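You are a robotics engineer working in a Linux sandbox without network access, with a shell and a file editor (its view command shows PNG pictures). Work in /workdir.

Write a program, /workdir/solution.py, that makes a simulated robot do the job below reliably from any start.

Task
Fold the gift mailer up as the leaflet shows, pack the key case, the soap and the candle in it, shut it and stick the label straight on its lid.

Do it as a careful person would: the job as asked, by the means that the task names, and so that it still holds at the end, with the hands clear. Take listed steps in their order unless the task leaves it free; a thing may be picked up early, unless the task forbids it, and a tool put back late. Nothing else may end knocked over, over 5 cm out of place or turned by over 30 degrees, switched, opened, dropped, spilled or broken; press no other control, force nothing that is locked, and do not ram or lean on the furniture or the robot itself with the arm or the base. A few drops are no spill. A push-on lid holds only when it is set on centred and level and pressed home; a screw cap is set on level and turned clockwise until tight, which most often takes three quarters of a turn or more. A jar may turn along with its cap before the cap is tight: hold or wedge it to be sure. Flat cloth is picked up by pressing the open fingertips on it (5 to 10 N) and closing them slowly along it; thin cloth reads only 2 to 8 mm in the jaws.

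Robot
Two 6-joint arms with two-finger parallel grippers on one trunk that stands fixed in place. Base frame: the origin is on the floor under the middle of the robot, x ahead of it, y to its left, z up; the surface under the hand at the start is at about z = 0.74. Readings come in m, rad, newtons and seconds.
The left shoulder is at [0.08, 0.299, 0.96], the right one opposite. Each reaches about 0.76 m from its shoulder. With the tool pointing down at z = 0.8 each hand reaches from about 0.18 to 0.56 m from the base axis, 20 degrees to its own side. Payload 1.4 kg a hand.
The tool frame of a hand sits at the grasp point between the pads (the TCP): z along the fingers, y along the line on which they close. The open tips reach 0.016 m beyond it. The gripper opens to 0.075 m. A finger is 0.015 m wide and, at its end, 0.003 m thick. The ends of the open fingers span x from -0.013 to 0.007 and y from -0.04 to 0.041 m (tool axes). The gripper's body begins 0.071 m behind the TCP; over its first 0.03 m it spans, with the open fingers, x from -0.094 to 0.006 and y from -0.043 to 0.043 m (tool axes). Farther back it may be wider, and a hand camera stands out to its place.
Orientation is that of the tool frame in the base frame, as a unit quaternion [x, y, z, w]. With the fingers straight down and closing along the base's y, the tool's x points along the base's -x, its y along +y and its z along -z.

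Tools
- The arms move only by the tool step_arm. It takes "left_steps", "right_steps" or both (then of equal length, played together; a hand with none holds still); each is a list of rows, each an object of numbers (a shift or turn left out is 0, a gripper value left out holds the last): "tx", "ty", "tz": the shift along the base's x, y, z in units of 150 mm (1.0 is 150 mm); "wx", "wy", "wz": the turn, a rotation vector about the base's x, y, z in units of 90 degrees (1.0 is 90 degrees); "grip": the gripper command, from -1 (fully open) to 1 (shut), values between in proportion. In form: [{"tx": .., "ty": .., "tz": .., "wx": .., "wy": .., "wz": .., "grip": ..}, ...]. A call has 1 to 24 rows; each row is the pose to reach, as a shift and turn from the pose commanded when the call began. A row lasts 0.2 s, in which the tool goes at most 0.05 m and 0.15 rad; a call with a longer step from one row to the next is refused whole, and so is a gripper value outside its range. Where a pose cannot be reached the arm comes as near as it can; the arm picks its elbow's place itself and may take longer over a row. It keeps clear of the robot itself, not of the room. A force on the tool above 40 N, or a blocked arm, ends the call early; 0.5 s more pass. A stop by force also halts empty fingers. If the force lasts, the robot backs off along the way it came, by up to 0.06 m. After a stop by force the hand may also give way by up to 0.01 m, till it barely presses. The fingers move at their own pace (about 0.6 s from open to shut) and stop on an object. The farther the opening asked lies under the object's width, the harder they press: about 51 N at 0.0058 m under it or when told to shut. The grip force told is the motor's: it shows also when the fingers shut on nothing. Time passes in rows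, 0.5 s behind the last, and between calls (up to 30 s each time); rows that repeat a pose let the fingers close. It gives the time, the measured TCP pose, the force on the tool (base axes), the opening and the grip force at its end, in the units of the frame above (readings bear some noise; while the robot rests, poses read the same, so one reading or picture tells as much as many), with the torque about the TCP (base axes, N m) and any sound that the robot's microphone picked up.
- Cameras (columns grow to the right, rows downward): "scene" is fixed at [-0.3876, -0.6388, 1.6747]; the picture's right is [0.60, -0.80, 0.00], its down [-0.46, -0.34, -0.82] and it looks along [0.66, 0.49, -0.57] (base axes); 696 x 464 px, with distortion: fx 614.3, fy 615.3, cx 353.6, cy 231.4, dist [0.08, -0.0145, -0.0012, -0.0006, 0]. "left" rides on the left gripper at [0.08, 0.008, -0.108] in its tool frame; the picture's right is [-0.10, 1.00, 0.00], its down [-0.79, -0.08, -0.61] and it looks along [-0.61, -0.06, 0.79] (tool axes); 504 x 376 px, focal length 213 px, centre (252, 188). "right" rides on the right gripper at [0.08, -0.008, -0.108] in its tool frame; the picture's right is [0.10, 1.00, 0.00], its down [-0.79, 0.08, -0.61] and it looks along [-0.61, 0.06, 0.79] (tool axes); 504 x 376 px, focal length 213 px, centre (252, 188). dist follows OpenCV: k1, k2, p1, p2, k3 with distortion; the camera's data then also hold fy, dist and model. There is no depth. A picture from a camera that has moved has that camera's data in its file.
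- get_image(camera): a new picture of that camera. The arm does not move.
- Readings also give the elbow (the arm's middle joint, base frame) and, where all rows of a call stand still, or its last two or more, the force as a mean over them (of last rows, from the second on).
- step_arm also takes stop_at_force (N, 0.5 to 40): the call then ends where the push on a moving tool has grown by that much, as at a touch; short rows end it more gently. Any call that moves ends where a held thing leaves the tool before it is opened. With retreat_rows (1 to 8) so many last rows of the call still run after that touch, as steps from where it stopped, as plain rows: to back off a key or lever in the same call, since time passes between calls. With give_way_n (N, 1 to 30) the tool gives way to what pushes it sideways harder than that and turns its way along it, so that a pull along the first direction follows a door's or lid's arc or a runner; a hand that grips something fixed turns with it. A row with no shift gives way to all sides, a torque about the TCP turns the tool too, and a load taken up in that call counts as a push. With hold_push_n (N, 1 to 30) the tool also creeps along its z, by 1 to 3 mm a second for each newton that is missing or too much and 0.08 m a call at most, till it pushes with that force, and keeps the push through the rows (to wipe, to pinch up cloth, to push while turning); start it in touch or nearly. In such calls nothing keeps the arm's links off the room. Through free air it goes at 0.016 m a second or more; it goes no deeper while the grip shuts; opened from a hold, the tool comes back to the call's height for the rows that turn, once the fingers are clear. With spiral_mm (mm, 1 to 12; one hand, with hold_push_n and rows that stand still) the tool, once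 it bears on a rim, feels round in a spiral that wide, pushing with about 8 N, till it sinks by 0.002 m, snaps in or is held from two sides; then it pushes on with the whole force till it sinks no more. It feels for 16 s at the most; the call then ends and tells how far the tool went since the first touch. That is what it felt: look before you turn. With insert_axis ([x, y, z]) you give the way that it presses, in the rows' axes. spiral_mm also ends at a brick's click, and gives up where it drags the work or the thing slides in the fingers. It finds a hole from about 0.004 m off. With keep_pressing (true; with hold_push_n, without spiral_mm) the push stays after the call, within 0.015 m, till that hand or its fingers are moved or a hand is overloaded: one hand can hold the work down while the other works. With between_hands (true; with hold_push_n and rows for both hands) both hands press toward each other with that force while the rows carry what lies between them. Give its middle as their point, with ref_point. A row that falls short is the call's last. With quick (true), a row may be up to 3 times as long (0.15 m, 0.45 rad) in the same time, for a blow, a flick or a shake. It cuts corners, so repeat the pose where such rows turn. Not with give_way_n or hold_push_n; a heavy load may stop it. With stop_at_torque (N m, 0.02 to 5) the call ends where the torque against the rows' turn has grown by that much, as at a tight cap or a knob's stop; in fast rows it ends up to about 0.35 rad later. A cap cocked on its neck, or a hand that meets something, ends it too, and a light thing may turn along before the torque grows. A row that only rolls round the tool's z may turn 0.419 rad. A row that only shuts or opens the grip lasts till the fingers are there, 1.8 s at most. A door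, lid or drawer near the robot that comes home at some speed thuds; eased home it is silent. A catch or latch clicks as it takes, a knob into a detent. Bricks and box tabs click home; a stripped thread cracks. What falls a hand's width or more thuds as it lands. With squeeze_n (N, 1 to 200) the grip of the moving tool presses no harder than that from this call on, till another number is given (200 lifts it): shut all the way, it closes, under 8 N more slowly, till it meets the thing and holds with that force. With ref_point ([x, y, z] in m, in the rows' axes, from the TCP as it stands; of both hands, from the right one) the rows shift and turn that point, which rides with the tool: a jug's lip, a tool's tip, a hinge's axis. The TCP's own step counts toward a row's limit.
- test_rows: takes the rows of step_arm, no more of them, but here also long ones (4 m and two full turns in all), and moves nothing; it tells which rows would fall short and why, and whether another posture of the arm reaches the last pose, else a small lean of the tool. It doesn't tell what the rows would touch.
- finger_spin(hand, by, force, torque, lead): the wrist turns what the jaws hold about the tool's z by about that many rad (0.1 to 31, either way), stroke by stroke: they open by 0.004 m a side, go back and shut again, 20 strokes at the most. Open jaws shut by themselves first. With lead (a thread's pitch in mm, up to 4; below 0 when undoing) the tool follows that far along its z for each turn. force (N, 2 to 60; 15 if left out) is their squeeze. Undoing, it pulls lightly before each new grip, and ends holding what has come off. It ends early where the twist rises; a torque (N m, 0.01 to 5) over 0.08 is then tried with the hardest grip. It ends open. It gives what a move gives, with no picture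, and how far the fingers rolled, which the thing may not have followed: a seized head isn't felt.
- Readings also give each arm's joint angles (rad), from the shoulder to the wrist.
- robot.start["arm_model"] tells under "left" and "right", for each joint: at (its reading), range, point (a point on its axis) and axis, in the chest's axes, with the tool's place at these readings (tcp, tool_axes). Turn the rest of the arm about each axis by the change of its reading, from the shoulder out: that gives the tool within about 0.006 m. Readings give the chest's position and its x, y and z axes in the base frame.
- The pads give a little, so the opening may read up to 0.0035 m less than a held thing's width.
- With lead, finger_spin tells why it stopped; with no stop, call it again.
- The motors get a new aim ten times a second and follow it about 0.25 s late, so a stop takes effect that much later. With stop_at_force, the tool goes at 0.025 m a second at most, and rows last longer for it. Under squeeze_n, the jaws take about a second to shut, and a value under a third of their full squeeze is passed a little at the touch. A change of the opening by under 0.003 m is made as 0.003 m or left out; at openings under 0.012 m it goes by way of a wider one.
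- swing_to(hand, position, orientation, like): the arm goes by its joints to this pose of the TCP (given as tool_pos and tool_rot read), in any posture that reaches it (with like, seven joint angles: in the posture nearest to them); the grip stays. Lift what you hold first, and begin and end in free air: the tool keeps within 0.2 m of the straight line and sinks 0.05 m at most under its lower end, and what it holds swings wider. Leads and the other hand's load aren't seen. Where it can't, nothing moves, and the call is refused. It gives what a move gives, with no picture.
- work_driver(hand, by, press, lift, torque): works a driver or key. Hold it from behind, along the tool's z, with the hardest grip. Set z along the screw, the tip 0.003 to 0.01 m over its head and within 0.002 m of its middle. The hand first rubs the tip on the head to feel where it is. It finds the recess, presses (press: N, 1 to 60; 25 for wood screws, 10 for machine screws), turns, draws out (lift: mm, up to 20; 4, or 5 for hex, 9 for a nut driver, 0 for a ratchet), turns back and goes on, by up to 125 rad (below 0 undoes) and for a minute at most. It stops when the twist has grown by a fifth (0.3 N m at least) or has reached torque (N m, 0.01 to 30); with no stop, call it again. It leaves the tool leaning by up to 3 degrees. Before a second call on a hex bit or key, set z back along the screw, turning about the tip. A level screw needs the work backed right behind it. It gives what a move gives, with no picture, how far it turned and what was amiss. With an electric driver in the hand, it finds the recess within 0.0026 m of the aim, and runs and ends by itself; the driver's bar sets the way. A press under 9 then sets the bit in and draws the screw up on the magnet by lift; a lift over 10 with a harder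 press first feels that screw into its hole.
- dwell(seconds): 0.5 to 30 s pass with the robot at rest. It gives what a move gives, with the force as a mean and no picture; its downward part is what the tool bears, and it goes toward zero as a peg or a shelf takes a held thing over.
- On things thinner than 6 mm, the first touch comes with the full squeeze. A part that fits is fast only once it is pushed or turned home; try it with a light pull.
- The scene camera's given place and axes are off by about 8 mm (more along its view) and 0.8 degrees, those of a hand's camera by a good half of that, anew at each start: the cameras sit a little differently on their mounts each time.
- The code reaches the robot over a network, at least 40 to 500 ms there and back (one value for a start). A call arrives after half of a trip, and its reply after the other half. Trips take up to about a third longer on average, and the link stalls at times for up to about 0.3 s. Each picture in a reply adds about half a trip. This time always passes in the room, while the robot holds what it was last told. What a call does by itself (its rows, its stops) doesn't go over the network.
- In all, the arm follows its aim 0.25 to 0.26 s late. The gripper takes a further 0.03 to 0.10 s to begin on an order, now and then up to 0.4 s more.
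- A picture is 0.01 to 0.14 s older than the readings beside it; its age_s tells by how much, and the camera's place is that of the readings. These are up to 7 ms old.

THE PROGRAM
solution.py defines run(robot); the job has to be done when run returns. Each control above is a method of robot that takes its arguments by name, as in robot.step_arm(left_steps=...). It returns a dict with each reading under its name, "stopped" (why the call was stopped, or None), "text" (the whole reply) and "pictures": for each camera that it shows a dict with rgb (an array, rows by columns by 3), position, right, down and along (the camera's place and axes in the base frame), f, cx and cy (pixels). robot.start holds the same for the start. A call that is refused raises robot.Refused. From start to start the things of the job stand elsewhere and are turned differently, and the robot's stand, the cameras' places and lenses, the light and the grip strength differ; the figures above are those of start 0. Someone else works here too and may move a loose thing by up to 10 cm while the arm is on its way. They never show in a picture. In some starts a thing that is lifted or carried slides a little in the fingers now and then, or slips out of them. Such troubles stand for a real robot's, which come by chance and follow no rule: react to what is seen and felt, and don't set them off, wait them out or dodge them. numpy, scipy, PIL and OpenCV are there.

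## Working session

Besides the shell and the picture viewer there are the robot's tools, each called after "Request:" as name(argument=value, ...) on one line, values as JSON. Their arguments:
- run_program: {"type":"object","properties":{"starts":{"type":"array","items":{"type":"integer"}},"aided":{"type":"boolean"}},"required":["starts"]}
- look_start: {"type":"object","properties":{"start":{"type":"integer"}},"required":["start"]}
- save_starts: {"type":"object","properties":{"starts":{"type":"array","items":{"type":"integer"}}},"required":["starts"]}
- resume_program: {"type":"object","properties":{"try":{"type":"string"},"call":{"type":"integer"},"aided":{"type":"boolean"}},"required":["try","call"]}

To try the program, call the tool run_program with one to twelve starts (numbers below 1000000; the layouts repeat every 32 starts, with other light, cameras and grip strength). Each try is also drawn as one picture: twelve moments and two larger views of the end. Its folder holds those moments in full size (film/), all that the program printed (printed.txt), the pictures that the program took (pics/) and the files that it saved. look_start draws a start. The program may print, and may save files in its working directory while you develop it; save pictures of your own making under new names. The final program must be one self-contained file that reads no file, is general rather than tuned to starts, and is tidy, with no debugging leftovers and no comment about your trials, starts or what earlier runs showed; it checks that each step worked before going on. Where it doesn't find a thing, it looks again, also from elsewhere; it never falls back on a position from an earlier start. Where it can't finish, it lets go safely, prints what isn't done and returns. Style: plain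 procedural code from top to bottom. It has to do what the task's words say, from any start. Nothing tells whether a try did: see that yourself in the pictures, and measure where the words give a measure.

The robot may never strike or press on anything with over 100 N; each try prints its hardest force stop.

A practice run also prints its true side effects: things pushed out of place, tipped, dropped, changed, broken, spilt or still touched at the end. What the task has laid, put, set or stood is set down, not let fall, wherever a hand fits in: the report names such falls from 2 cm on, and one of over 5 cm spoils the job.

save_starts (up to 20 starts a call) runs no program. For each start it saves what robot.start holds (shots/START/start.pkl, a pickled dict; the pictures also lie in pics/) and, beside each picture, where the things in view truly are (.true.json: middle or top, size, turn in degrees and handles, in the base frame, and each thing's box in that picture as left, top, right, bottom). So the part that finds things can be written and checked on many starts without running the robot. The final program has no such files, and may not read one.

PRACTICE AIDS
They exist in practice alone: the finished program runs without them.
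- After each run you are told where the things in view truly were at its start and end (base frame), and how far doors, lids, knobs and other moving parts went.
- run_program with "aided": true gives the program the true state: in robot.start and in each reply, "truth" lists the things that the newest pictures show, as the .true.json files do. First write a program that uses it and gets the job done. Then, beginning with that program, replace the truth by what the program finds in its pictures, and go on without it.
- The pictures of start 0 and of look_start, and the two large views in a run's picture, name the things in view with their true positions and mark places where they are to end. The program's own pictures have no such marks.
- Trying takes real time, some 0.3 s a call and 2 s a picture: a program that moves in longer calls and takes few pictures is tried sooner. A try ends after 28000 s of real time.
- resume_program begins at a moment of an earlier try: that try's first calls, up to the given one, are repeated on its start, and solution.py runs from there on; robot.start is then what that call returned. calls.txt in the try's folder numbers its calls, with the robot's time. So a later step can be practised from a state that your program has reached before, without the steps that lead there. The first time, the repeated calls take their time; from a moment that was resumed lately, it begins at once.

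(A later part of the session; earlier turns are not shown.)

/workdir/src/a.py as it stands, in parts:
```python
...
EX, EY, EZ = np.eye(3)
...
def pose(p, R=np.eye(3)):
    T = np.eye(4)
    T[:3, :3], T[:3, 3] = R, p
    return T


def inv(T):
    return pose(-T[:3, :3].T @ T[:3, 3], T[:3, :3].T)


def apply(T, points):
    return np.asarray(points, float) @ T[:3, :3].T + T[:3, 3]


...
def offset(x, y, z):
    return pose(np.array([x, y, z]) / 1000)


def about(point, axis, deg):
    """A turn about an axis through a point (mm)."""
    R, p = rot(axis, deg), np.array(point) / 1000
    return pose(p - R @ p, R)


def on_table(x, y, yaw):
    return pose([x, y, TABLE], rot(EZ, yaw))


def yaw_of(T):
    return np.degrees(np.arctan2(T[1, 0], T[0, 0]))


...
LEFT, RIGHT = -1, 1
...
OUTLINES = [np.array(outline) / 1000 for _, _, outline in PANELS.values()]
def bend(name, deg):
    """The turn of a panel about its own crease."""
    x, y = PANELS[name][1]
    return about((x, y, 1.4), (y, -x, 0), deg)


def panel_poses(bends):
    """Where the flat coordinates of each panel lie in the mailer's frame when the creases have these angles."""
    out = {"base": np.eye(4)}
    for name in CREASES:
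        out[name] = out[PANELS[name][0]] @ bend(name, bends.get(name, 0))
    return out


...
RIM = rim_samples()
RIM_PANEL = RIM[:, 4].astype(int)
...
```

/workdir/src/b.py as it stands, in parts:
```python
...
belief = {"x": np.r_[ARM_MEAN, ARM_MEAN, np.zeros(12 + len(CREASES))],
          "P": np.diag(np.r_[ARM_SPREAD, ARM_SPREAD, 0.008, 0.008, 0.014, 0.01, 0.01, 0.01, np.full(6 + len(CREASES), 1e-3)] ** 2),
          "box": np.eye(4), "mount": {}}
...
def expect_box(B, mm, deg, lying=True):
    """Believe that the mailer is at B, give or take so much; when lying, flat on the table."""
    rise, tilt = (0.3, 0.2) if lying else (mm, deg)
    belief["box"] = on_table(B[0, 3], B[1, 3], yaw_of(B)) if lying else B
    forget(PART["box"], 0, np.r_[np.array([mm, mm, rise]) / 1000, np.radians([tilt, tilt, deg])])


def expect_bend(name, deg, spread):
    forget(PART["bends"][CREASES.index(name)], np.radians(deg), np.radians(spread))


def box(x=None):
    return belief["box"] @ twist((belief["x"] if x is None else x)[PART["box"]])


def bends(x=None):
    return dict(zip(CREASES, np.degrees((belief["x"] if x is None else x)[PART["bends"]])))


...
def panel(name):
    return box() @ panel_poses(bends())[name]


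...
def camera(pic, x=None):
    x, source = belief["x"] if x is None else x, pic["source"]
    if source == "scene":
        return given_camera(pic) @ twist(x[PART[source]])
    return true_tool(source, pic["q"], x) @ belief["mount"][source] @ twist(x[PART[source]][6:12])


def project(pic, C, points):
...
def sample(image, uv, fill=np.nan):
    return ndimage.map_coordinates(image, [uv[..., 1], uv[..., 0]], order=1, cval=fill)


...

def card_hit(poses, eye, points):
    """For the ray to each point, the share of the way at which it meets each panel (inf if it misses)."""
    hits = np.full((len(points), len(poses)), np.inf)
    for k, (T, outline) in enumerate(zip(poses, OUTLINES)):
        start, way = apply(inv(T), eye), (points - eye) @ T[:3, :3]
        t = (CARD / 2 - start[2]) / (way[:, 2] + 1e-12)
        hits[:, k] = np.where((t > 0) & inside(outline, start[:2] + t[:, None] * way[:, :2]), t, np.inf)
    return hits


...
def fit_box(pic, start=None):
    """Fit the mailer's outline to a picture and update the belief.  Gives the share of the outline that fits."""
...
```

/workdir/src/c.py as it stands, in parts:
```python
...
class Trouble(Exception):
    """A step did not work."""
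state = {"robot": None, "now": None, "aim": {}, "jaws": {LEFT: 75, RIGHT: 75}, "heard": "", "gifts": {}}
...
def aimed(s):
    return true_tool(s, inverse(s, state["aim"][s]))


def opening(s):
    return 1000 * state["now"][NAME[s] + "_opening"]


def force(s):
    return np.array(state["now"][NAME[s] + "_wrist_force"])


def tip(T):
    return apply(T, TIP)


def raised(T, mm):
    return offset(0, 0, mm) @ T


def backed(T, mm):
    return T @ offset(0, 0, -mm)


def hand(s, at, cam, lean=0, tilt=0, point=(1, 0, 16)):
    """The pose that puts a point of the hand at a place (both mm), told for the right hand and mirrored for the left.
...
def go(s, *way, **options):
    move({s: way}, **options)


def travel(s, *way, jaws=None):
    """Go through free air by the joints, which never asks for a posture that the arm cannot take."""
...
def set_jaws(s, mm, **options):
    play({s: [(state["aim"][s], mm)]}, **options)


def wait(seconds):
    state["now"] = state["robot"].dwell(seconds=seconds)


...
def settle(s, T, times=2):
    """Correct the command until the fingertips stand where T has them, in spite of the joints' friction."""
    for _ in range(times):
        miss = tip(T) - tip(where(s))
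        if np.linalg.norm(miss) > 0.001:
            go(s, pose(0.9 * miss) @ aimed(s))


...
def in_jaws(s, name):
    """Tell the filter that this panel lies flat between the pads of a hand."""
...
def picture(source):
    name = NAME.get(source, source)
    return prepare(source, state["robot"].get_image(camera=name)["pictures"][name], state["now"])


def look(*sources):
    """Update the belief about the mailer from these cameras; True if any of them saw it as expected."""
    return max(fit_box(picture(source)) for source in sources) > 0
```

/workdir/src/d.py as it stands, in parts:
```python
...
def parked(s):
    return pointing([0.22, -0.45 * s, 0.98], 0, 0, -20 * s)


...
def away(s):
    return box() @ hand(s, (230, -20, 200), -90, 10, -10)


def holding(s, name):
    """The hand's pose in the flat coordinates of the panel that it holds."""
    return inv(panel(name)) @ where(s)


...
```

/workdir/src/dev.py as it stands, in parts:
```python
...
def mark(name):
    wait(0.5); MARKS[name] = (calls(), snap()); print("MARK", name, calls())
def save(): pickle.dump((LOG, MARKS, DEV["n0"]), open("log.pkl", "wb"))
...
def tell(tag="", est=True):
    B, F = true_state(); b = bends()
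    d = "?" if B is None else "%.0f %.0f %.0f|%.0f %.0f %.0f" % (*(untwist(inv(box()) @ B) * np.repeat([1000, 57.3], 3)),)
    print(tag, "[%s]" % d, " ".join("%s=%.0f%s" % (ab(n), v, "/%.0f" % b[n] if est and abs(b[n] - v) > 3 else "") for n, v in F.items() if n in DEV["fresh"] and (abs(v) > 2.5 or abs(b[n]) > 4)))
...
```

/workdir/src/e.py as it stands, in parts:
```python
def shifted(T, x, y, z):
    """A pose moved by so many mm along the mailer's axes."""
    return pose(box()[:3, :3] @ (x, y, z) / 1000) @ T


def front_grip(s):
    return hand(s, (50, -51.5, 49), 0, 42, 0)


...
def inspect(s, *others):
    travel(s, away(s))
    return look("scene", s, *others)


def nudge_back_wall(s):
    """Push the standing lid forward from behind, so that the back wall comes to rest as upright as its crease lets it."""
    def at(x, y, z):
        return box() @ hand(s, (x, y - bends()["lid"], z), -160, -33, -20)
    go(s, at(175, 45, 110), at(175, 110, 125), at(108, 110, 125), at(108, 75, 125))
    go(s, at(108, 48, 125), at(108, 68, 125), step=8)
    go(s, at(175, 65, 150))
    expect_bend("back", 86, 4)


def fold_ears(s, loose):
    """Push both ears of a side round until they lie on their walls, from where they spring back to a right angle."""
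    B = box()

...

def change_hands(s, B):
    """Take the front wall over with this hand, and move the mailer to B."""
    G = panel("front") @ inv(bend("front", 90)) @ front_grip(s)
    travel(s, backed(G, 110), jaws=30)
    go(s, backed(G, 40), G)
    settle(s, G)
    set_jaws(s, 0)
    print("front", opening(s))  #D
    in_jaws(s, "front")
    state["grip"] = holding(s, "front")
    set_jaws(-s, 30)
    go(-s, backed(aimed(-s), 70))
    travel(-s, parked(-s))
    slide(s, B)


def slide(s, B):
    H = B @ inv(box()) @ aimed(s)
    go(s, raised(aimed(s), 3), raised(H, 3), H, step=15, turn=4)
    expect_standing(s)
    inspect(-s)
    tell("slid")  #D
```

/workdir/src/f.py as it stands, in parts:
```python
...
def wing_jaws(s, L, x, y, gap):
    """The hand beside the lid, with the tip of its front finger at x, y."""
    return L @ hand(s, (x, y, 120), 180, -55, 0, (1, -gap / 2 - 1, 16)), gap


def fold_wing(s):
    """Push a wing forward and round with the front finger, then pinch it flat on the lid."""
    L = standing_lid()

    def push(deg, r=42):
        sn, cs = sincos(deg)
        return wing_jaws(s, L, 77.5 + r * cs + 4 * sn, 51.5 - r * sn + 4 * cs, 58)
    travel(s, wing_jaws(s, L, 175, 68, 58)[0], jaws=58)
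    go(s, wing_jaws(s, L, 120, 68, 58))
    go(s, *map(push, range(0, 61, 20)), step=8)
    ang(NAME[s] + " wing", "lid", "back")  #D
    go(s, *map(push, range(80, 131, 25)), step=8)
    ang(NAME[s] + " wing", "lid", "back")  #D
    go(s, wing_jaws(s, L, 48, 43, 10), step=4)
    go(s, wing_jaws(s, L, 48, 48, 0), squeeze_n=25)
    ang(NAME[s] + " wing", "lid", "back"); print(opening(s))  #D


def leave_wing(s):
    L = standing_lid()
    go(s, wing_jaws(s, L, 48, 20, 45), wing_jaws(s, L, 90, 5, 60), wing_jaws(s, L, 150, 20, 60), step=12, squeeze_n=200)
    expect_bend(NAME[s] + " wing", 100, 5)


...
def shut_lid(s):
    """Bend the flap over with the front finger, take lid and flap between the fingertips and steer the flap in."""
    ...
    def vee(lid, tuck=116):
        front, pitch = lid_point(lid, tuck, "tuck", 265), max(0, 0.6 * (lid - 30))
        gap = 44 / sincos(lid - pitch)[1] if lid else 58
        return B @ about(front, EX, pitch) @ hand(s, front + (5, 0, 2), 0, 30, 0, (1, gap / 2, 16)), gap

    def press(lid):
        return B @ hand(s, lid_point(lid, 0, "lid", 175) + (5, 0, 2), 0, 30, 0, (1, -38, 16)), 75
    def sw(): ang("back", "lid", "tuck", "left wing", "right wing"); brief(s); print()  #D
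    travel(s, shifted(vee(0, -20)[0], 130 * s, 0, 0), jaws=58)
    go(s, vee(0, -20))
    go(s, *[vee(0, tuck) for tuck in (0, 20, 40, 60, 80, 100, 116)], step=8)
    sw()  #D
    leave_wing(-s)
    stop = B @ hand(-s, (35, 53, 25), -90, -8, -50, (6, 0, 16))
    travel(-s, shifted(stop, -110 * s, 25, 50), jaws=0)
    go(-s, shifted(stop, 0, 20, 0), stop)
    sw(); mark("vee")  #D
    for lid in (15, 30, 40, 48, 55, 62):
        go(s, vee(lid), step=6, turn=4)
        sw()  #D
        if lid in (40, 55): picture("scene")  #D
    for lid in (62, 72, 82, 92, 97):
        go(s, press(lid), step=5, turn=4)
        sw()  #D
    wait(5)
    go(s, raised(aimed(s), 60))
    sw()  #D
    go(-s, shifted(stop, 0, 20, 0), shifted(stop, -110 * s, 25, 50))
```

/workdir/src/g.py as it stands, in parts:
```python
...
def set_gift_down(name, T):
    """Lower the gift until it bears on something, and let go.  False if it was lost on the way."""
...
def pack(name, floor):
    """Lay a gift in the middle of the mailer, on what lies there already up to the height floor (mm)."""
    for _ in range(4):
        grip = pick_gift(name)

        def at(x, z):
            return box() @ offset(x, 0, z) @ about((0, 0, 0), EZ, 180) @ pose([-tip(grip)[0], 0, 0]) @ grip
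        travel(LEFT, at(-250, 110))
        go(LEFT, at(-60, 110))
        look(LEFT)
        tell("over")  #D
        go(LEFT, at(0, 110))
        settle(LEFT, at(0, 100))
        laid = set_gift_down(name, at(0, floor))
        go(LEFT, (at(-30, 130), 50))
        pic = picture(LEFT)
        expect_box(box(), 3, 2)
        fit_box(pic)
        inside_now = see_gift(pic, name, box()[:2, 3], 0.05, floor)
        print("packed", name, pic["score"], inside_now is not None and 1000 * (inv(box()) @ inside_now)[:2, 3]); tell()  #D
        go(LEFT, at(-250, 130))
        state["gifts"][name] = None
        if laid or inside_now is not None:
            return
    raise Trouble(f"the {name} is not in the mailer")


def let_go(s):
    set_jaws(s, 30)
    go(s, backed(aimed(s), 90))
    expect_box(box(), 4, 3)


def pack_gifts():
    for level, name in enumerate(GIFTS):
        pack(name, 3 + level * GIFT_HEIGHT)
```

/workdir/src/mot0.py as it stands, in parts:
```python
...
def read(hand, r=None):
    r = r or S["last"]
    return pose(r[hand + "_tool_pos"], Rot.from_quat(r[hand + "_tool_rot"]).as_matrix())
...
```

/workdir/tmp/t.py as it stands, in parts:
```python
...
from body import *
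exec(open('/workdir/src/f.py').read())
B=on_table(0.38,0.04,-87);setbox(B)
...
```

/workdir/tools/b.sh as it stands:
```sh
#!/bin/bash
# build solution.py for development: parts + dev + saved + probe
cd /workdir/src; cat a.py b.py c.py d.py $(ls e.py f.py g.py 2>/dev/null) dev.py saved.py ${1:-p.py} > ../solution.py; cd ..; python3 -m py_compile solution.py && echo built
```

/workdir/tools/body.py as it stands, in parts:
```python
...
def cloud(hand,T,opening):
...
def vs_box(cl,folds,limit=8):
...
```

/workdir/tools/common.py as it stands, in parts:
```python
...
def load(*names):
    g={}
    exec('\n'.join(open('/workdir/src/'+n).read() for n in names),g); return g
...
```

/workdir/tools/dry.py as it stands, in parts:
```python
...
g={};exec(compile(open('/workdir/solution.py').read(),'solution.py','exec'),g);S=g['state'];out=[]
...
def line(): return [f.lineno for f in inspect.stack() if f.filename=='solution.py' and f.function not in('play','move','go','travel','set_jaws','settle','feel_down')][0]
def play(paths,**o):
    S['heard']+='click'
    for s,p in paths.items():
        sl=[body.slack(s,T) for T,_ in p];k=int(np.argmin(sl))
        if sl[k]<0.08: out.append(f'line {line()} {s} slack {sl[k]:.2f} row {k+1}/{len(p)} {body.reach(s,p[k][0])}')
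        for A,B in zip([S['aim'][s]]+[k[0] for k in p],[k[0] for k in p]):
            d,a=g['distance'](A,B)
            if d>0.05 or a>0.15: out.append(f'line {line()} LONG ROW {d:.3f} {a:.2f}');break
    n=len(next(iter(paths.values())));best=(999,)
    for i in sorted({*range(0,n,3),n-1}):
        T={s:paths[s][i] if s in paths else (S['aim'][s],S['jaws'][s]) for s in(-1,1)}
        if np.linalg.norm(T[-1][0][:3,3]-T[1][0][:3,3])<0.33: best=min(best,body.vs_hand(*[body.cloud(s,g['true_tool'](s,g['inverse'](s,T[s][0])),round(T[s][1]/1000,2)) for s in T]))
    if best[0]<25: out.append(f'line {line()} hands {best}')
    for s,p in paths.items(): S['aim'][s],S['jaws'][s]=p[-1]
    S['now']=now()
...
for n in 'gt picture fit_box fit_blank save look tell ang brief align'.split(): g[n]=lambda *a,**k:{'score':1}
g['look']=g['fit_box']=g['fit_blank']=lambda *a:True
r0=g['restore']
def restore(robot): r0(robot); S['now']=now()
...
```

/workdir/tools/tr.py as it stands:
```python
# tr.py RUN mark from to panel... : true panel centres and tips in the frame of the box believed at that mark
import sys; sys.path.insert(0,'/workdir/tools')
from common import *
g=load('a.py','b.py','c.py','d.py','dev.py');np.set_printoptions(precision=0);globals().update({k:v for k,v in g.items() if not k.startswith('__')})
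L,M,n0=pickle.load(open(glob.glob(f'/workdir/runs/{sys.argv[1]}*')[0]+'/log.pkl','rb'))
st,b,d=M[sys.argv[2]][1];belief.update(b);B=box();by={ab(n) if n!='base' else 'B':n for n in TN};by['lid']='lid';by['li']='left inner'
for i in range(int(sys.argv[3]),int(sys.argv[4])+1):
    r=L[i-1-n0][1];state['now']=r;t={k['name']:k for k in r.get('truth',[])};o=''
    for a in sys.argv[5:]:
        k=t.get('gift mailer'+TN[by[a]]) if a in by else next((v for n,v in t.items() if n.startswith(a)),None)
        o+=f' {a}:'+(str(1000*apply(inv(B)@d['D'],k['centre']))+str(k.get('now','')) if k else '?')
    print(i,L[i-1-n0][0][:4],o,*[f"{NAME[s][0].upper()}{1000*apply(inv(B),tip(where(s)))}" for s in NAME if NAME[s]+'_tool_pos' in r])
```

View /workdir/runs/052_start9/film.png

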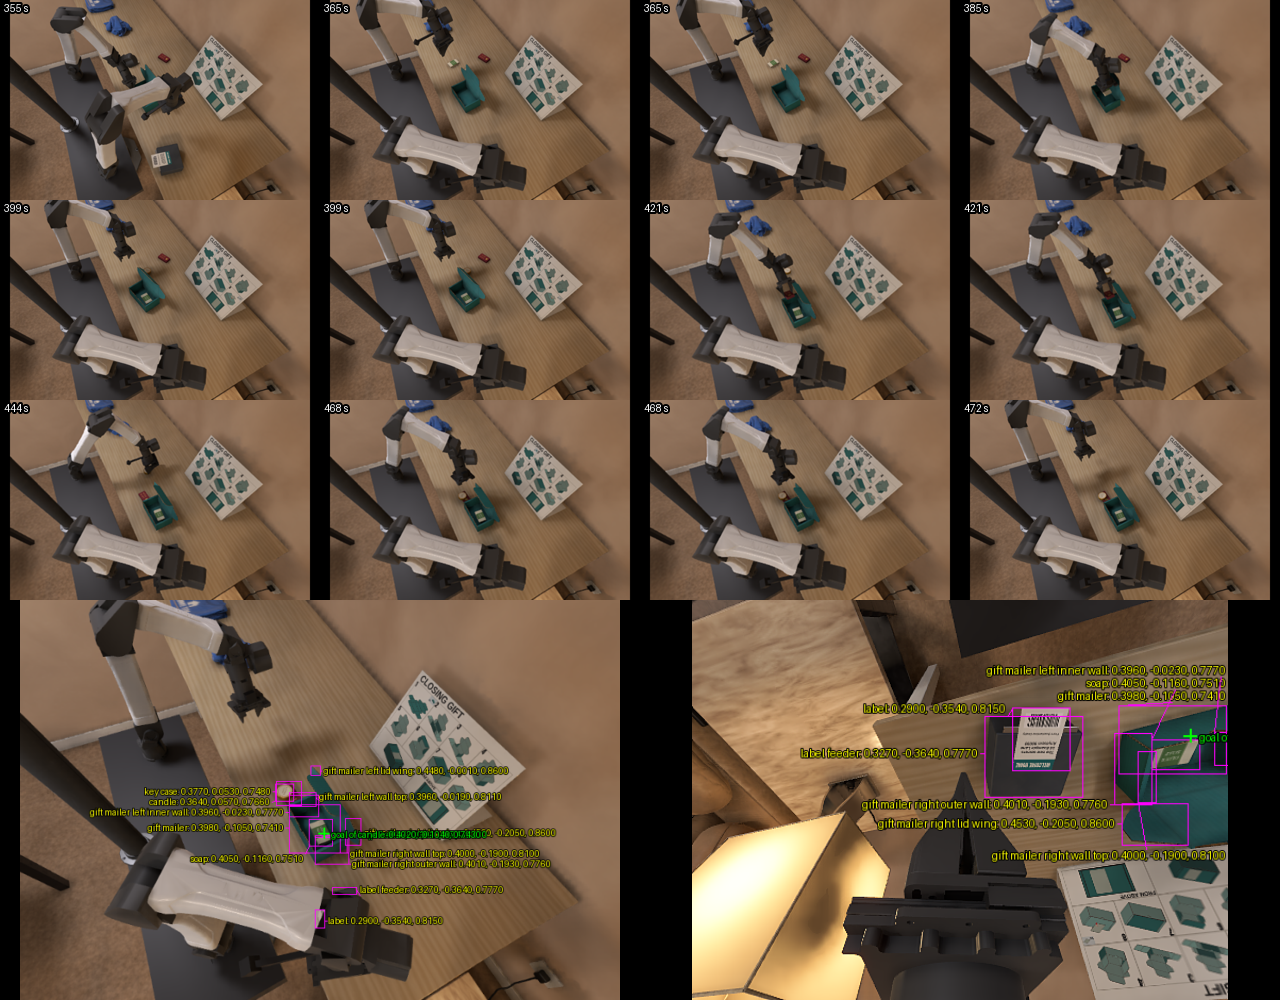

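```bash
cd /workdir && python3 - <<'E'
s=open('/workdir/src/d.py').read()
s=s.replace('''    return box() @ hand(s, (230, -20, 200), -90, 10, -10)''','''    return on_table(min(box()[0, 3], 0.39), box()[1, 3], -90) @ hand(s, (230, -20, 200), -90, 10, -10)''')
open('/workdir/src/d.py','w').write(s)
s=open('/workdir/src/b.py').read()
s=s.replace('''def card_hit(''','''def match_box(pics):
    """The pose, within 0.14 m and 45 degrees of the believed one, in which the folded mailer covers the most teal."""
    points = np.vstack([apply(T, np.c_[0.3 * outline.mean(0) + 0.7 * outline, np.zeros(len(outline))])
                        for T, outline in zip(panel_poses(bends()).values(), OUTLINES)]
                       + [apply(T, np.c_[0.97 * RIM[RIM_PANEL == k][::4, :2] + 0.03 * OUTLINES[k].mean(0), 0 * RIM[RIM_PANEL == k][::4, 0]])
                          for k, T in enumerate(panel_poses(bends()).values())])
    best = np.array([*box()[:2, 3], yaw_of(box())])
    for step in (0.014, 0.004):
        shifts = step * np.c_[np.mgrid[-10:11, -10:11].reshape(2, -1).T, np.zeros(441)]
        yaws, scores = best[2] + 600 * step * np.arange(-5, 6), []
        for yaw in yaws:
            at = apply(on_table(*best[:2], yaw), points) + shifts[:, None]
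            teal = [sample(pic["teal"], project(pic, camera(pic), at), 0) for pic in pics]
            scores.append(sum((t > 0.12) * 1.0 - 2 * (t < -0.1) for t in teal).sum(1))
        k, i = np.unravel_index(np.argmax(scores), np.shape(scores))
        best = np.array([*(best[:2] + shifts[i, :2]), yaws[k]])
    return on_table(*best)


def card_hit(''')
open('/workdir/src/b.py','w').write(s)
s=open('/workdir/src/c.py').read()
s=s.rstrip()+'''


def find_box(*sources):
    """Look at the mailer where it stands free, and search for it if it is not where it was."""
    expect_box(box(), 3, 2)
    pics = [picture(source) for source in sources]
    if min([fit_box(pic) for pic in pics]) < 0.55:
        expect_box(match_box(pics), 8, 5)
        if max([fit_box(pic) for pic in pics]) < 0.55:
            raise Trouble("the mailer is not to be seen as it should be")
'''
open('/workdir/src/c.py','w').write(s)
s=open('/workdir/src/g.py').read()
s=s.replace('''        def at(x, z):
            return box() @ offset(x, 0, z) @ about((0, 0, 0), EZ, 180) @ pose([-tip(grip)[0], 0, 0]) @ grip
        travel(LEFT, at(-250, 110))
        go(LEFT, at(-60, 110))
        look(LEFT)
        tell("over")  #D
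        go(LEFT, at(0, 110))
        settle(LEFT, at(0, 100))
        laid = set_gift_down(name, at(0, floor))
        go(LEFT, (at(-30, 130), 50))
        pic = picture(LEFT)
        expect_box(box(), 3, 2)
        fit_box(pic)
''','''        def at(x, y, z):
            return box() @ offset(x, y, z) @ about((0, 0, 0), EZ, 180) @ pose([-tip(grip)[0], 0, 0]) @ grip
        find_box("scene", RIGHT)
        tell("over")  #D
        travel(LEFT, at(-190, 170, 190), at(-150, 0, 190))
        go(LEFT, at(-70, -10, 140), at(0, -5, 110))
        settle(LEFT, at(0, 0, 90))
        laid = set_gift_down(name, at(0, 0, floor))
        go(LEFT, (at(-20, -10, 130), 60))
        pic = picture(LEFT)
''').replace('''        go(LEFT, at(-250, 130))
''','''        go(LEFT, at(-70, -10, 150), at(-150, 0, 190), at(-190, 170, 190))
''').replace('''    go(s, backed(aimed(s), 90))
    expect_box(box(), 4, 3)
''','''    go(s, backed(aimed(s), 45), raised(backed(aimed(s), 60), 130))
''').replace('''def pack_gifts():
''','''def pack_gifts():
    """The mailer is turned along the left arm for this, so that its open lid is clear of the wrist."""
    slide(LEFT, on_table(0.42, 0, -42))
    let_go(LEFT)
    travel(LEFT, parked(LEFT))
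''')
open('/workdir/src/g.py','w').write(s)
s=open('/workdir/tools/dry.py').read()
s=s.replace("    if best[0]<25:","""    if BOX:
        body.belief.update(g['belief']);hit={}
        for s,p in paths.items():
            for T,o in p[::2]+p[-1:]:
                for k,v in body.vs_box(body.cloud(s,g['true_tool'](s,g['inverse'](s,T)),round(o/1000,2)),g['bends'](),BOX).items():
                    if k[:3]!='tip' and (k[:2] not in('f+','f-') or FING): hit[f'{s}{k}']=min(v,hit.get(f'{s}{k}',99))
        if hit: out.append(f'line {line()} '+' '.join(f'{k}={v:.0f}' for k,v in hit.items()))
    if best[0]<25:""").replace("out=[]\n","out=[]\nimport os;BOX=float(os.environ.get('BOX',0));FING=os.environ.get('FING')\n",1).replace("g['look']=g['fit_box']=","g['find_box']=g['look']=g['fit_box']=")
open('/workdir/tools/dry.py','w').write(s)
E
cat > src/p.py <<'E'
def run(robot):
  try:
    restore(robot)
    pack_gifts(); mark("packed")
  finally: save()
E
tools/b.sh; BOX=10 python3 tools/dry.py | cut -c1-220
```

```text
built
line 1243 -1rail/lid=9 -1rail/tuck=9    | settle(LEFT, at(0, 0, 90))
line 1243 -1rail/lid=8 -1rail/tuck=8    | settle(LEFT, at(0, 0, 90))
line 1221 -1rail/lid=5 -1rail/tuck=8 -1rail/right wing=8    | go(LEFT, raised(T, 5), step=12)
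line 1222 -1rail/lid=5 -1rail/right wing=8    | settle(LEFT, raised(T, 4))
line 1223 -1rail/lid=5 -1rail/right wing=8    | feel_down(LEFT, 12)
line 1223 -1rail/back=8 -1rail/lid=5 -1rail/right wing=8    | feel_down(LEFT, 12)
line 1223 -1rail/back=6 -1rail/lid=5 -1rail/right wing=7    | feel_down(LEFT, 12)
line 1223 -1rail/back=5 -1rail/lid=5 -1rail/right wing=7    | feel_down(LEFT, 12)
line 1223 -1rail/back=5 -1rail/lid=5 -1rail/right wing=7    | feel_down(LEFT, 12)
line 1226 -1rail/back=5 -1rail/lid=5 -1rail/right wing=7    | set_jaws(LEFT, opening(LEFT) + 5, squeeze_n=200)
line 1227 -1rail/lid=5 -1rail/right wing=8 -1rail/tuck=8    | go(LEFT, raised(T, 22), raised(T, 26), (raised(T, 50), 30), raised(T, 100), step=12)
line 1243 -1rail/lid=8 -1rail/tuck=9    | settle(LEFT, at(0, 0, 90))
line 1243 -1rail/lid=7 -1rail/tuck=8    | settle(LEFT, at(0, 0, 90))
line 1221 -1rail/lid=5 -1rail/tuck=8 -1rail/left wing=7    | go(LEFT, raised(T, 5), step=12)
line 1222 -1rail/lid=5 -1rail/tuck=8 -1rail/left wing=6    | settle(LEFT, raised(T, 4))
line 1223 -1rail/back=10 -1rail/lid=5 -1rail/tuck=8 -1rail/left wing=6    | feel_down(LEFT, 12)
line 1223 -1rail/back=7 -1rail/lid=5 -1rail/tuck=9 -1rail/left wing=6    | feel_down(LEFT, 12)
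line 1223 -1rail/back=5 -1rail/lid=5 -1rail/left wing=6    | feel_down(LEFT, 12)
line 1223 -1rail/back=5 -1rail/lid=5 -1rail/left wing=6    | feel_down(LEFT, 12)
line 1223 -1rail/back=5 -1rail/lid=5 -1rail/left wing=6    | feel_down(LEFT, 12)
line 1226 -1rail/back=5 -1rail/lid=5 -1rail/left wing=6    | set_jaws(LEFT, opening(LEFT) + 5, squeeze_n=200)
line 1227 -1rail/back=9 -1rail/lid=5 -1rail/tuck=8 -1rail/left wing=6    | go(LEFT, raised(T, 22), raised(T, 26), (raised(T, 50), 30), raised(T, 100), step=12)
line 1243 -1rail/lid=9 -1rail/tuck=9    | settle(LEFT, at(0, 0, 90))
line 1243 -1rail/lid=8 -1rail/tuck=8    | settle(LEFT, at(0, 0, 90))
line 1221 -1rail/lid=6 -1rail/tuck=8 -1rail/right wing=9    | go(LEFT, raised(T, 5), step=12)
line 1222 -1rail/lid=6 -1rail/tuck=8 -1rail/right wing=9    | settle(LEFT, raised(T, 4))
line 1223 -1rail/lid=6 -1rail/tuck=8 -1rail/right wing=9    | feel_down(LEFT, 12)
line 1223 -1rail/lid=6 -1rail/tuck=8 -1rail/right wing=8    | feel_down(LEFT, 12)
line 1223 -1rail/lid=6 -1rail/tuck=9 -1rail/right wing=8    | feel_down(LEFT, 12)
line 1223 -1rail/lid=6 -1rail/right wing=8    | feel_down(LEFT, 12)
line 1223 -1rail/lid=6 -1rail/right wing=8    | feel_down(LEFT, 12)
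line 1226 -1rail/lid=6 -1rail/right wing=8    | set_jaws(LEFT, opening(LEFT) + 5, squeeze_n=200)
line 1227 -1rail/lid=6 -1rail/tuck=8 -1rail/right wing=9    | go(LEFT, raised(T, 22), raised(T, 26), (raised(T, 50), 30), raised(T, 100), step=12)
dry done
```

```bash
cd /workdir && python3 - <<'E'
s=open('/workdir/src/e.py').read()
a=s.index('def change_hands');b=s.index('def slide')
s=s[:a]+'''def take_front(s):
    G = panel("front") @ inv(bend("front", 90)) @ front_grip(s)
    travel(s, raised(backed(G, 60), 110), backed(G, 60), jaws=26)
    go(s, backed(G, 35), G)
    settle(s, G)
    set_jaws(s, 0)
    print("front", opening(s))  #D
    in_jaws(s, "front")
    state["grip"] = holding(s, "front")


def let_go(s):
    set_jaws(s, 22)
    go(s, backed(aimed(s), 45), raised(backed(aimed(s), 60), 130))


def change_hands(s, B):
    """Take the front wall over with this hand, and move the mailer to B."""
    take_front(s)
    let_go(-s)
    travel(-s, parked(-s))
    slide(s, B)


'''+s[b:]
open('/workdir/src/e.py','w').write(s)
s=open('/workdir/src/g.py').read()
a=s.index('def let_go');b=s.index('def pack_gifts')
open('/workdir/src/g.py','w').write(s[:a]+s[b:])
s=open('/workdir/src/f.py').read()
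s=s.replace('''    travel(s, wing_jaws(s, L, 175, 68, 58)[0], jaws=58)
    go(s, wing_jaws(s, L, 120, 68, 58))
''','''    travel(s, wing_jaws(s, L, 190, 82, 58)[0], jaws=58)
    go(s, wing_jaws(s, L, 120, 82, 58), wing_jaws(s, L, 120, 64, 58))
''')
s=s.replace('''    travel(s, shifted(vee(0, -20)[0], 130 * s, 0, 0), jaws=58)
    go(s, vee(0, -20))
''','''    go(s, shifted(aimed(s), 30 * s, 0, 60))
    travel(s, shifted(vee(0, 0)[0], 150 * s, 35, 10), jaws=58)
    go(s, shifted(vee(0, 0)[0], 0, 35, 0), vee(0, -20))
    sw()  #D
''')
s=s.replace('''        go(s, vee(lid), step=6, turn=4)
        sw()  #D
''','''        go(s, vee(lid), step=6, turn=4)
        sw()  #D
        if np.linalg.norm(force(s)) > 22: raise Trouble("vee")
''').replace('''        go(s, press(lid), step=5, turn=4)
        sw()  #D
''','''        go(s, press(lid), step=5, turn=4)
        sw()  #D
        if np.linalg.norm(force(s)) > 22: break
''')
s+='''

def shut_box():
    find_box("scene", RIGHT)
    take_front(LEFT)
    slide(LEFT, on_table(0.38, 0, -90))
    fold_wing(RIGHT)
    let_go(LEFT)
    expect_box(box(), 6, 4)
    expect_bend("lid", bends()["lid"], 4)
    expect_bend("right wing", 172, 1)
    in_jaws(RIGHT, "lid")
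    inspect(LEFT)
    tell("pinched")  #D
    fold_wing(LEFT)
    wait(8)
    leave_wing(LEFT)
    mark("wings")  #D
    shut_lid(LEFT)
'''
open('/workdir/src/f.py','w').write(s)
E
cat > src/p.py <<'E'
def run(robot):
  try:
    restore(robot)
    pack_gifts(); mark("packed")
    shut_box(); wait(5); tell("shut"); travel(LEFT, away(LEFT)); picture("scene"); picture(LEFT); mark("shut"); tell("shut")
  finally: save()
E
tools/b.sh; BOX=4 python3 tools/dry.py | cut -c1-220
```

```text
built
line 1029 -1rail/left wing=0    | go(s, raised(aimed(s), 3), raised(H, 3), H, step=15, turn=4)
line 1058 1rail/right wing=0    | go(s, *map(push, range(80, 131, 25)), step=8)
line 1060 1 slack 0.08 row 2/2 J6:0.08     | go(s, wing_jaws(s, L, 48, 43, 10), step=4)
line 1060 1rail/right wing=0    | go(s, wing_jaws(s, L, 48, 43, 10), step=4)
line 1061 1 slack 0.08 row 1/1 J6:0.08     | go(s, wing_jaws(s, L, 48, 48, 0), squeeze_n=25)
line 1061 1rail/right wing=0    | go(s, wing_jaws(s, L, 48, 48, 0), squeeze_n=25)
line 1058 -1rail/left wing=0    | go(s, *map(push, range(80, 131, 25)), step=8)
line 1060 -1rail/left wing=0    | go(s, wing_jaws(s, L, 48, 43, 10), step=4)
line 1061 -1rail/left wing=0    | go(s, wing_jaws(s, L, 48, 48, 0), squeeze_n=25)
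line 1067 -1rail/left wing=0    | go(s, wing_jaws(s, L, 48, 20, 45), wing_jaws(s, L, 90, 5, 60), wing_jaws(s, L, 150, 20, 60
line 1090 Trouble('the left hand cannot reach [0.5 0.  1. ]')    | go(s, shifted(vee(0, 0)[0], 0, 35, 0), vee(0, -20))
dry done
```

```bash
cd /workdir && for b in "0.36, 0, -90" "0.345, 0, -90" "0.345, 0.01, -88" "0.335, 0, -90"; do sed -i "s/    slide(LEFT, on_table(0.3[0-9]*, [-0-9.]*, -[0-9]*))\$/    slide(LEFT, on_table($b))/" src/f.py; tools/b.sh >/dev/null; echo "== $b"; BOX=3 python3 tools/dry.py | grep -v 'rail/.* wing=0  ' | cut -c1-170; done
```

```text
== 0.36, 0, -90
line 1060 1 slack 0.06 row 2/2 J6:0.06     | go(s, wing_jaws(s, L, 48, 43, 10), step=4)
line 1061 1 slack 0.06 row 1/1 J6:0.06     | go(s, wing_jaws(s, L, 48, 48, 0), squeeze_n=25)
line 1092 -1rail/tuck=0    | go(s, *[vee(0, tuck) for tuck in (0, 20, 40, 60, 80, 100, 116)], step=8)
line 1067 1 slack 0.05 row 1/11 J6:0.05     | go(s, wing_jaws(s, L, 48, 20, 45), wing_jaws(s, L, 90, 5, 60), wing_jaws(s, L, 150, 20, 60
line 1100 -1rail/tuck=0    | go(s, vee(lid), step=6, turn=4)
dry done
== 0.345, 0, -90
line 1058 1 slack 0.07 row 8/8 J6:0.07     | go(s, *map(push, range(80, 131, 25)), step=8)
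line 1060 1 slack 0.05 row 2/2 J6:0.05     | go(s, wing_jaws(s, L, 48, 43, 10), step=4)
line 1061 1 slack 0.05 row 1/1 J6:0.05     | go(s, wing_jaws(s, L, 48, 48, 0), squeeze_n=25)
line 1092 -1rail/tuck=0    | go(s, *[vee(0, tuck) for tuck in (0, 20, 40, 60, 80, 100, 116)], step=8)
line 1067 1 slack 0.03 row 1/11 J6:0.03     | go(s, wing_jaws(s, L, 48, 20, 45), wing_jaws(s, L, 90, 5, 60), wing_jaws(s, L, 150, 20, 60
line 1100 -1rail/tuck=0    | go(s, vee(lid), step=6, turn=4)
dry done
== 0.345, 0.01, -88
line 1058 1 slack 0.08 row 8/8 J6:0.08     | go(s, *map(push, range(80, 131, 25)), step=8)
line 1060 1 slack 0.06 row 2/2 J6:0.06     | go(s, wing_jaws(s, L, 48, 43, 10), step=4)
line 1061 1 slack 0.06 row 1/1 J6:0.06     | go(s, wing_jaws(s, L, 48, 48, 0), squeeze_n=25)
line 1092 -1rail/tuck=0    | go(s, *[vee(0, tuck) for tuck in (0, 20, 40, 60, 80, 100, 116)], step=8)
line 1067 1 slack 0.04 row 1/11 J6:0.04     | go(s, wing_jaws(s, L, 48, 20, 45), wing_jaws(s, L, 90, 5, 60), wing_jaws(s, L, 150, 20, 60
line 1100 -1rail/tuck=0    | go(s, vee(lid), step=6, turn=4)
dry done
== 0.335, 0, -90
line 1058 1 slack 0.06 row 8/8 J6:0.06     | go(s, *map(push, range(80, 131, 25)), step=8)
line 1060 1 slack 0.03 row 2/2 J6:0.03     | go(s, wing_jaws(s, L, 48, 43, 10), step=4)
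line 1061 1 slack 0.03 row 1/1 J6:0.03     | go(s, wing_jaws(s, L, 48, 48, 0), squeeze_n=25)
line 1092 -1rail/tuck=0    | go(s, *[vee(0, tuck) for tuck in (0, 20, 40, 60, 80, 100, 116)], step=8)
line 1067 1 slack 0.02 row 1/11 J6:0.02     | go(s, wing_jaws(s, L, 48, 20, 45), wing_jaws(s, L, 90, 5, 60), wing_jaws(s, L, 150, 20, 60
line 1100 -1rail/tuck=0    | go(s, vee(lid), step=6, turn=4)
dry done
```

```bash
cd /workdir && sed -i "s/    slide(LEFT, on_table(0.335, 0, -90))/    slide(LEFT, on_table(0.36, 0, -90))/" src/f.py; tools/b.sh
```

```text
built
```

Request:
resume_program(try="048_start9", call=197, aided=true)

```text
start 9: the program ran to its end; ended at 589 s after 140 calls; force stops 0; side effects: gift box right dust is still touched; gift box left dust is still touched; picture: runs/053_start9/film.png
truly, at the start (base frame, m): gift mailer middle [0.353, 0.012, 0.741], turned -91.0 degrees; key case middle [0.653, 0.314, 0.748], turned 112.0 degrees; gift mailer inside top [0.357, 0.012, 0.743], turned -91.0 degrees; soap middle [0.425, 0.365, 0.748], turned 13.0 degrees; candle middle [0.485, 0.252, 0.749], turned -59.0 degrees; label middle [0.29, -0.354, 0.815], turned -105.0 degrees; label feeder middle [0.327, -0.364, 0.777], turned -105.0 degrees; gift mailer left inner wall middle [0.359, 0.21, 0.741], turned to -0.0 degrees (shut 90.0, open 0.0); gift mailer left wall top middle [0.358, 0.173, 0.741], turned to -0.0 degrees (shut 90.0, open 0.0); gift mailer left outer wall middle [0.357, 0.135, 0.741], turned to -0.0 degrees (shut 90.0, open 0.0); gift mailer left front ear middle [0.272, 0.122, 0.741], turned to -0.0 degrees (shut 90.0, open 0.0); gift mailer left back ear middle [0.441, 0.118, 0.741], turned to 0.0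 degrees (shut 90.0, open 0.0); gift mailer front wall middle [0.268, 0.014, 0.741], turned to 0.0 degrees (shut 90.0, open 0.0); gift mailer left lid wing middle [0.526, 0.11, 0.741], turned to 0.0 degrees (shut 90.0, open 0.0); gift mailer back wall middle [0.44, 0.01, 0.741], turned to -0.0 degrees (shut 90.0, open 0.0); gift mailer right inner wall middle [0.348, -0.186, 0.741], turned to -0.0 degrees (shut 90.0, open 0.0)
truly, at the end (base frame, m): gift mailer middle [0.227, -0.001, 0.74], turned -90.0 degrees; key case middle [0.203, -0.011, 0.759], turned 91.0 degrees; candle middle [0.187, -0.001, 0.771], turned -135.0 degrees; label middle [0.29, -0.354, 0.815], turned -105.0 degrees; gift mailer back wall middle [0.26, -0.001, 0.792], turned to 90.2 degrees (shut 90.0, open 0.0); gift mailer right outer wall middle [0.213, -0.09, 0.772], turned to 89.6 degrees (shut 90.0, open 0.0); label feeder middle [0.327, -0.364, 0.777], turned -105.0 degrees; gift mailer right wall top middle [0.199, -0.086, 0.803], turned to 91.4 degrees (shut 90.0, open 0.0); gift mailer right lid wing middle [0.2, -0.072, 0.854], turned to 102.9 degrees (shut 90.0, open 0.0); gift mailer lid middle [0.221, -0.001, 0.867], turned to 6.0 degrees (shut 90.0, open 0.0); gift mailer left outer wall middle [0.213, 0.087, 0.772], turned to 89.6 degrees (shut 90.0, open 0.0); gift mailer tuck flap middle [0.178, -0.001, 0.935], turned to 7.2 degrees (shut 90.0, open 0.0); gift mailer front wall middle [0.165, -0.001, 0.751], turned to 89.5 degrees (shut 90.0, open 0.0); leaflet middle [0.814, -0.09, 0.873], turned -90.0 degrees
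truly, parts that move: gift mailer left inner wall turns from 90 (shut) to 0 (open) degrees: -0 at the start, -0 to 97.1 on the way, 97.1 at the end; gift mailer left wall top turns from 90 (shut) to 0 (open) degrees: -0 at the start, -0 to 84.4 on the way, 82.3 at the end; gift mailer left outer wall turns from 90 (shut) to 0 (open) degrees: -0 at the start, -0 to 89.6 on the way, 89.6 at the end; gift mailer left front ear turns from 90 (shut) to 0 (open) degrees: -0 at the start, -0 to -0 on the way, -0 at the end; gift mailer left back ear turns from 90 (shut) to 0 (open) degrees: 0 at the start, 0 to 89.5 on the way, 89.5 at the end; gift mailer front wall turns from 90 (shut) to 0 (open) degrees: 0 at the start, 0 to 91.1 on the way, 89.5 at the end; gift mailer left lid wing turns from 90 (shut) to 0 (open) degrees: 0 at the start, 0 to 172 on the way, 102.4 at the end; gift mailer back wall turns from 90 (shut) to 0 (open) degrees: -0 at the start, -0 to 91.1 on the way, 90.2 at the end
slid [-4 -3 1|1 0 1] li=95/92 lo=90/86 lt=84/78 ri=85/90 ro=90 rt=94/90 fr=89 ba=89 li=-1
soap grip 45.5
{tip -4 -2 4 z9 tilt 0 } over [-4 -4 0|-0 0 0] lo=90 lt=84/70 ri=85/90 ro=90 rt=94/90 fr=89
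{tip -3 0 5 z12 tilt 0 box 2 2 1} (-0 -1 7|1 -2 7) {tip -1 1 -97 z11 tilt 0 box 2 2 1} 
packed soap 4.3461396e-16 False
 [-5 -3 0|0 0 -0] li=95/92 lo=90 lt=84/70 rt=94/90 fr=89 ba=89 li=-3
key case grip 47.199999999999996
{tip -1 -3 3 z9 tilt 0 } over [-5 -4 -0|0 0 0] li=95/92 lo=90 lt=84/66 ri=86/90 ro=90 rt=94/90 fr=89 ba=89 li=-3
{tip 0 -1 3 z29 tilt 0 box 10 3 1} (5 -0 26|-1 2 5) {tip 2 -4 -95 z28 tilt 0 box 10 1 1} 
packed key case 0.7472624 [18.4  0.7]
 [-6 -1 -0|0 0 -1] li=95/92 lo=90 lt=84/66 ri=86/90 rt=94/90 fr=89 ba=89 li=-3
candle grip 52.1
{tip -6 -1 3 z9 tilt 0 } over [-5 -4 -0|0 0 0] li=95/92 lo=90 lt=84/64 ri=86/90 ro=90 rt=94/90 fr=89 ba=89 li=-3
{tip -4 1 4 z46 tilt 0 box 1 1 -49} (-0 -0 42|-1 2 8) {tip -4 4 -96 z46 tilt 0 box -0 0 -48} 
packed candle 0.19924594 False
 [-5 -1 -0|0 -0 -1] li=95/92 lo=90 lt=84/64 rt=94/90 fr=89 ba=89 li=-4
MARK packed 277
front 2.6
slid [-1 -4 1|2 0 0] li=95/91 lo=90 lt=84/63 rfe=90 ri=86/90 rt=93/89 fr=89 ba=89 li=-3
<23 -3? 89?> <127 -2 89?> <172 -1 89?> 5.8999999999999995
pinched [-0 -5 -0|0 -0 0] lt=83/62 ri=87 ro=90 rt=92 fr=89 ba=90 rw=172
<54 -1 90?> <125 -1 90?> <172 -2 90?> 5.6
MARK wings 308
<90 -2 0 103 172> (-6 93 212|-3 -4 2) 
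<91 6 22 103 172> (6 63 169|0 -5 11) 
<91 9 8 103 103> (-4 40 156|1 -1 2) 
MARK vee 316
<91 9 8 103 103> (-4 13 140|-1 -2 1) 
<91 12 8 103 103> (-3 1 122|-0 -2 1) 
<91 17 8 103 103> (-2 -6 113|-0 -2 2) 
<91 18 8 102 103> (-3 -9 103|-0 -0 1) 
<91 22 7 102 103> (-2 -12 93|-1 -2 2) 
<91 9 7 102 103> (-5 -15 82|-1 -2 0) 
<91 8 7 102 103> (-5 -36 97|-2 -1 0) 
<91 8 7 102 103> (-3 -38 91|1 -1 1) 
<91 8 7 102 103> (-5 -41 82|0 0 1) 
<91 7 7? 103 103> (-6 -42 72|1 0 1) 
<91 7 7? 103 103> (-7 -42 67|1 2 1) 
<91 7 7 103 103> (-6 -41 123|0 -1 -2) 
shut [11 -131 -2|24 0 1] li=97/91 lo=90 lt=82/62 ri=88 rt=91 ba=90 lw=102 li=6/-3 tu=7/1 rw=103
MARK shut 337
shut [11 -131 -2|24 0 1] li=97/91 lo=90 lt=82/62 ro=90 rt=91 ba=90 lw=102 li=6/-3 tu=7/1 rw=103
```

```bash
cd /workdir; python3 tools/tr.py 053 wings 308 318 B ba lid tu; python3 - <<'E'
import sys; sys.path.insert(0,'/workdir/tools')
from common import *
L,M,n0=pickle.load(open(f'runs/053_start9/log.pkl','rb'))
for i in range(308,318):
    r=L[i-1-n0][1];print(i,r.get('time'),r.get('left_wrist_force'),r.get('right_wrist_force'),r.get('left_opening'),r.get('right_opening'))
E
ls runs/053_start9/film
```

```text
308 dwel  B:[ 0. -6.  1.] ba:[-1. 45. 36.]90.0 lid:[ -1.  47. 120.]-1.6 tu:[ -1.  48. 201.]0.5 L[-150.   51.  121.] R[ 50.  50. 119.]
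309 step  B:[ 0. -6.  1.] ba:[-1. 45. 36.]90.0 lid:[ -1.  47. 120.]-1.6 tu:[ -1.  48. 201.]0.5 L[-177.   51.  179.] R[ 50.  50. 119.]
310 step  B:[-1. -6.  1.] ba:[-1. 45. 36.]89.9 lid:[ -1.  47. 120.]-1.6 tu:[ -1.  48. 201.]0.5 L[-154.  111.  227.] R[ 50.  50. 119.]
311 step  B:[-1. -6.  1.] ba:[-1. 45. 36.]89.9 lid:[ -1.  47. 120.]-1.6 tu:[ -1.  48. 201.]0.5 L[ -6.  93. 212.] R[ 50.  50. 119.]
312 step  B:[-1. -6.  1.] ba:[-2. 45. 36.]90.9 lid:[ -2.  38. 120.]6.5 tu:[ -1.  15. 196.]22.0 L[  6.  63. 169.] R[ 51.  44. 118.]
313 step  B:[ -3. -30.   1.] ba:[-13.  20.  36.]91.1 lid:[-11.  10. 120.]8.7 tu:[ -8.  -8. 198.]7.8 L[ -4.  41. 156.] R[149.  50. 119.]
314 step  B:[ -3. -30.   1.] ba:[-13.  20.  36.]91.1 lid:[-11.  10. 120.]8.8 tu:[ -8.  -8. 198.]7.8 L[ -4.  41. 156.] R[143.  83.  76.]
315 step  B:[ -3. -30.   2.] ba:[-13.  20.  36.]91.1 lid:[-11.  10. 120.]8.9 tu:[ -8.  -8. 198.]7.8 L[ -4.  40. 156.] R[33. 57. 24.]
316 dwel  B:[ -3. -30.   1.] ba:[-13.  20.  36.]91.1 lid:[-11.  10. 120.]8.9 tu:[ -8.  -8. 198.]7.8 L[ -4.  40. 156.] R[34. 57. 24.]
317 step  B:[ -0. -53.   2.] ba:[-10.  -3.  36.]91.1 lid:[ -9. -14. 120.]9.4 tu:[ -5. -33. 198.]8.2 L[ -4.  13. 140.] R[33. 57. 24.]
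318 step  B:[  2. -69.   2.] ba:[ -9. -19.  36.]91.1 lid:[ -6. -32. 119.]11.7 tu:[ -2. -53. 197.]7.8 L[ -3.   1. 122.] R[33. 57. 24.]
308 532.0 [-2.1, -1.3, 0.2] [-0.4, -1.5, 0.9] 0.0601 0.0059
309 533.3 [1.1, -0.7, -2.2] [-0.6, -0.7, 1.1] 0.0601 0.0059
310 538.8 [-4.6, -0.6, -2.1] [-0.6, -0.5, 0.0] 0.0571 0.0059
311 540.9 [4.1, -2.6, 2.0] [-0.3, 0.5, 1.2] 0.0571 0.0056
312 544.4 [5.2, 0.5, 11.5] [-3.5, -2.2, -0.5] 0.0564 0.0066
313 547.3 [0.5, 1.4, 2.7] [-1.9, 0.4, 0.5] 0.0568 0.0601
314 550.4 [0.2, 0.0, 0.7] [-0.7, 0.2, -0.2] 0.0568 0.0
315 552.4 [0.6, 0.6, 2.0] [0.7, 0.3, -0.1] 0.0568 0.0
316 553.5 [0.3, 0.3, 0.9] [-1.1, -0.4, 0.0] 0.0568 0.0
317 555.7 [1.9, -1.2, 1.0] [-1.0, 0.6, -0.5] 0.0446 0.0
00_355s.png
01_361s.png
02_402s.png
03_413s.png
04_435s.png
05_449s.png
06_485s.png
07_506s.png
08_533s.png
09_559s.png
10_587s.png
11_589s.png
```

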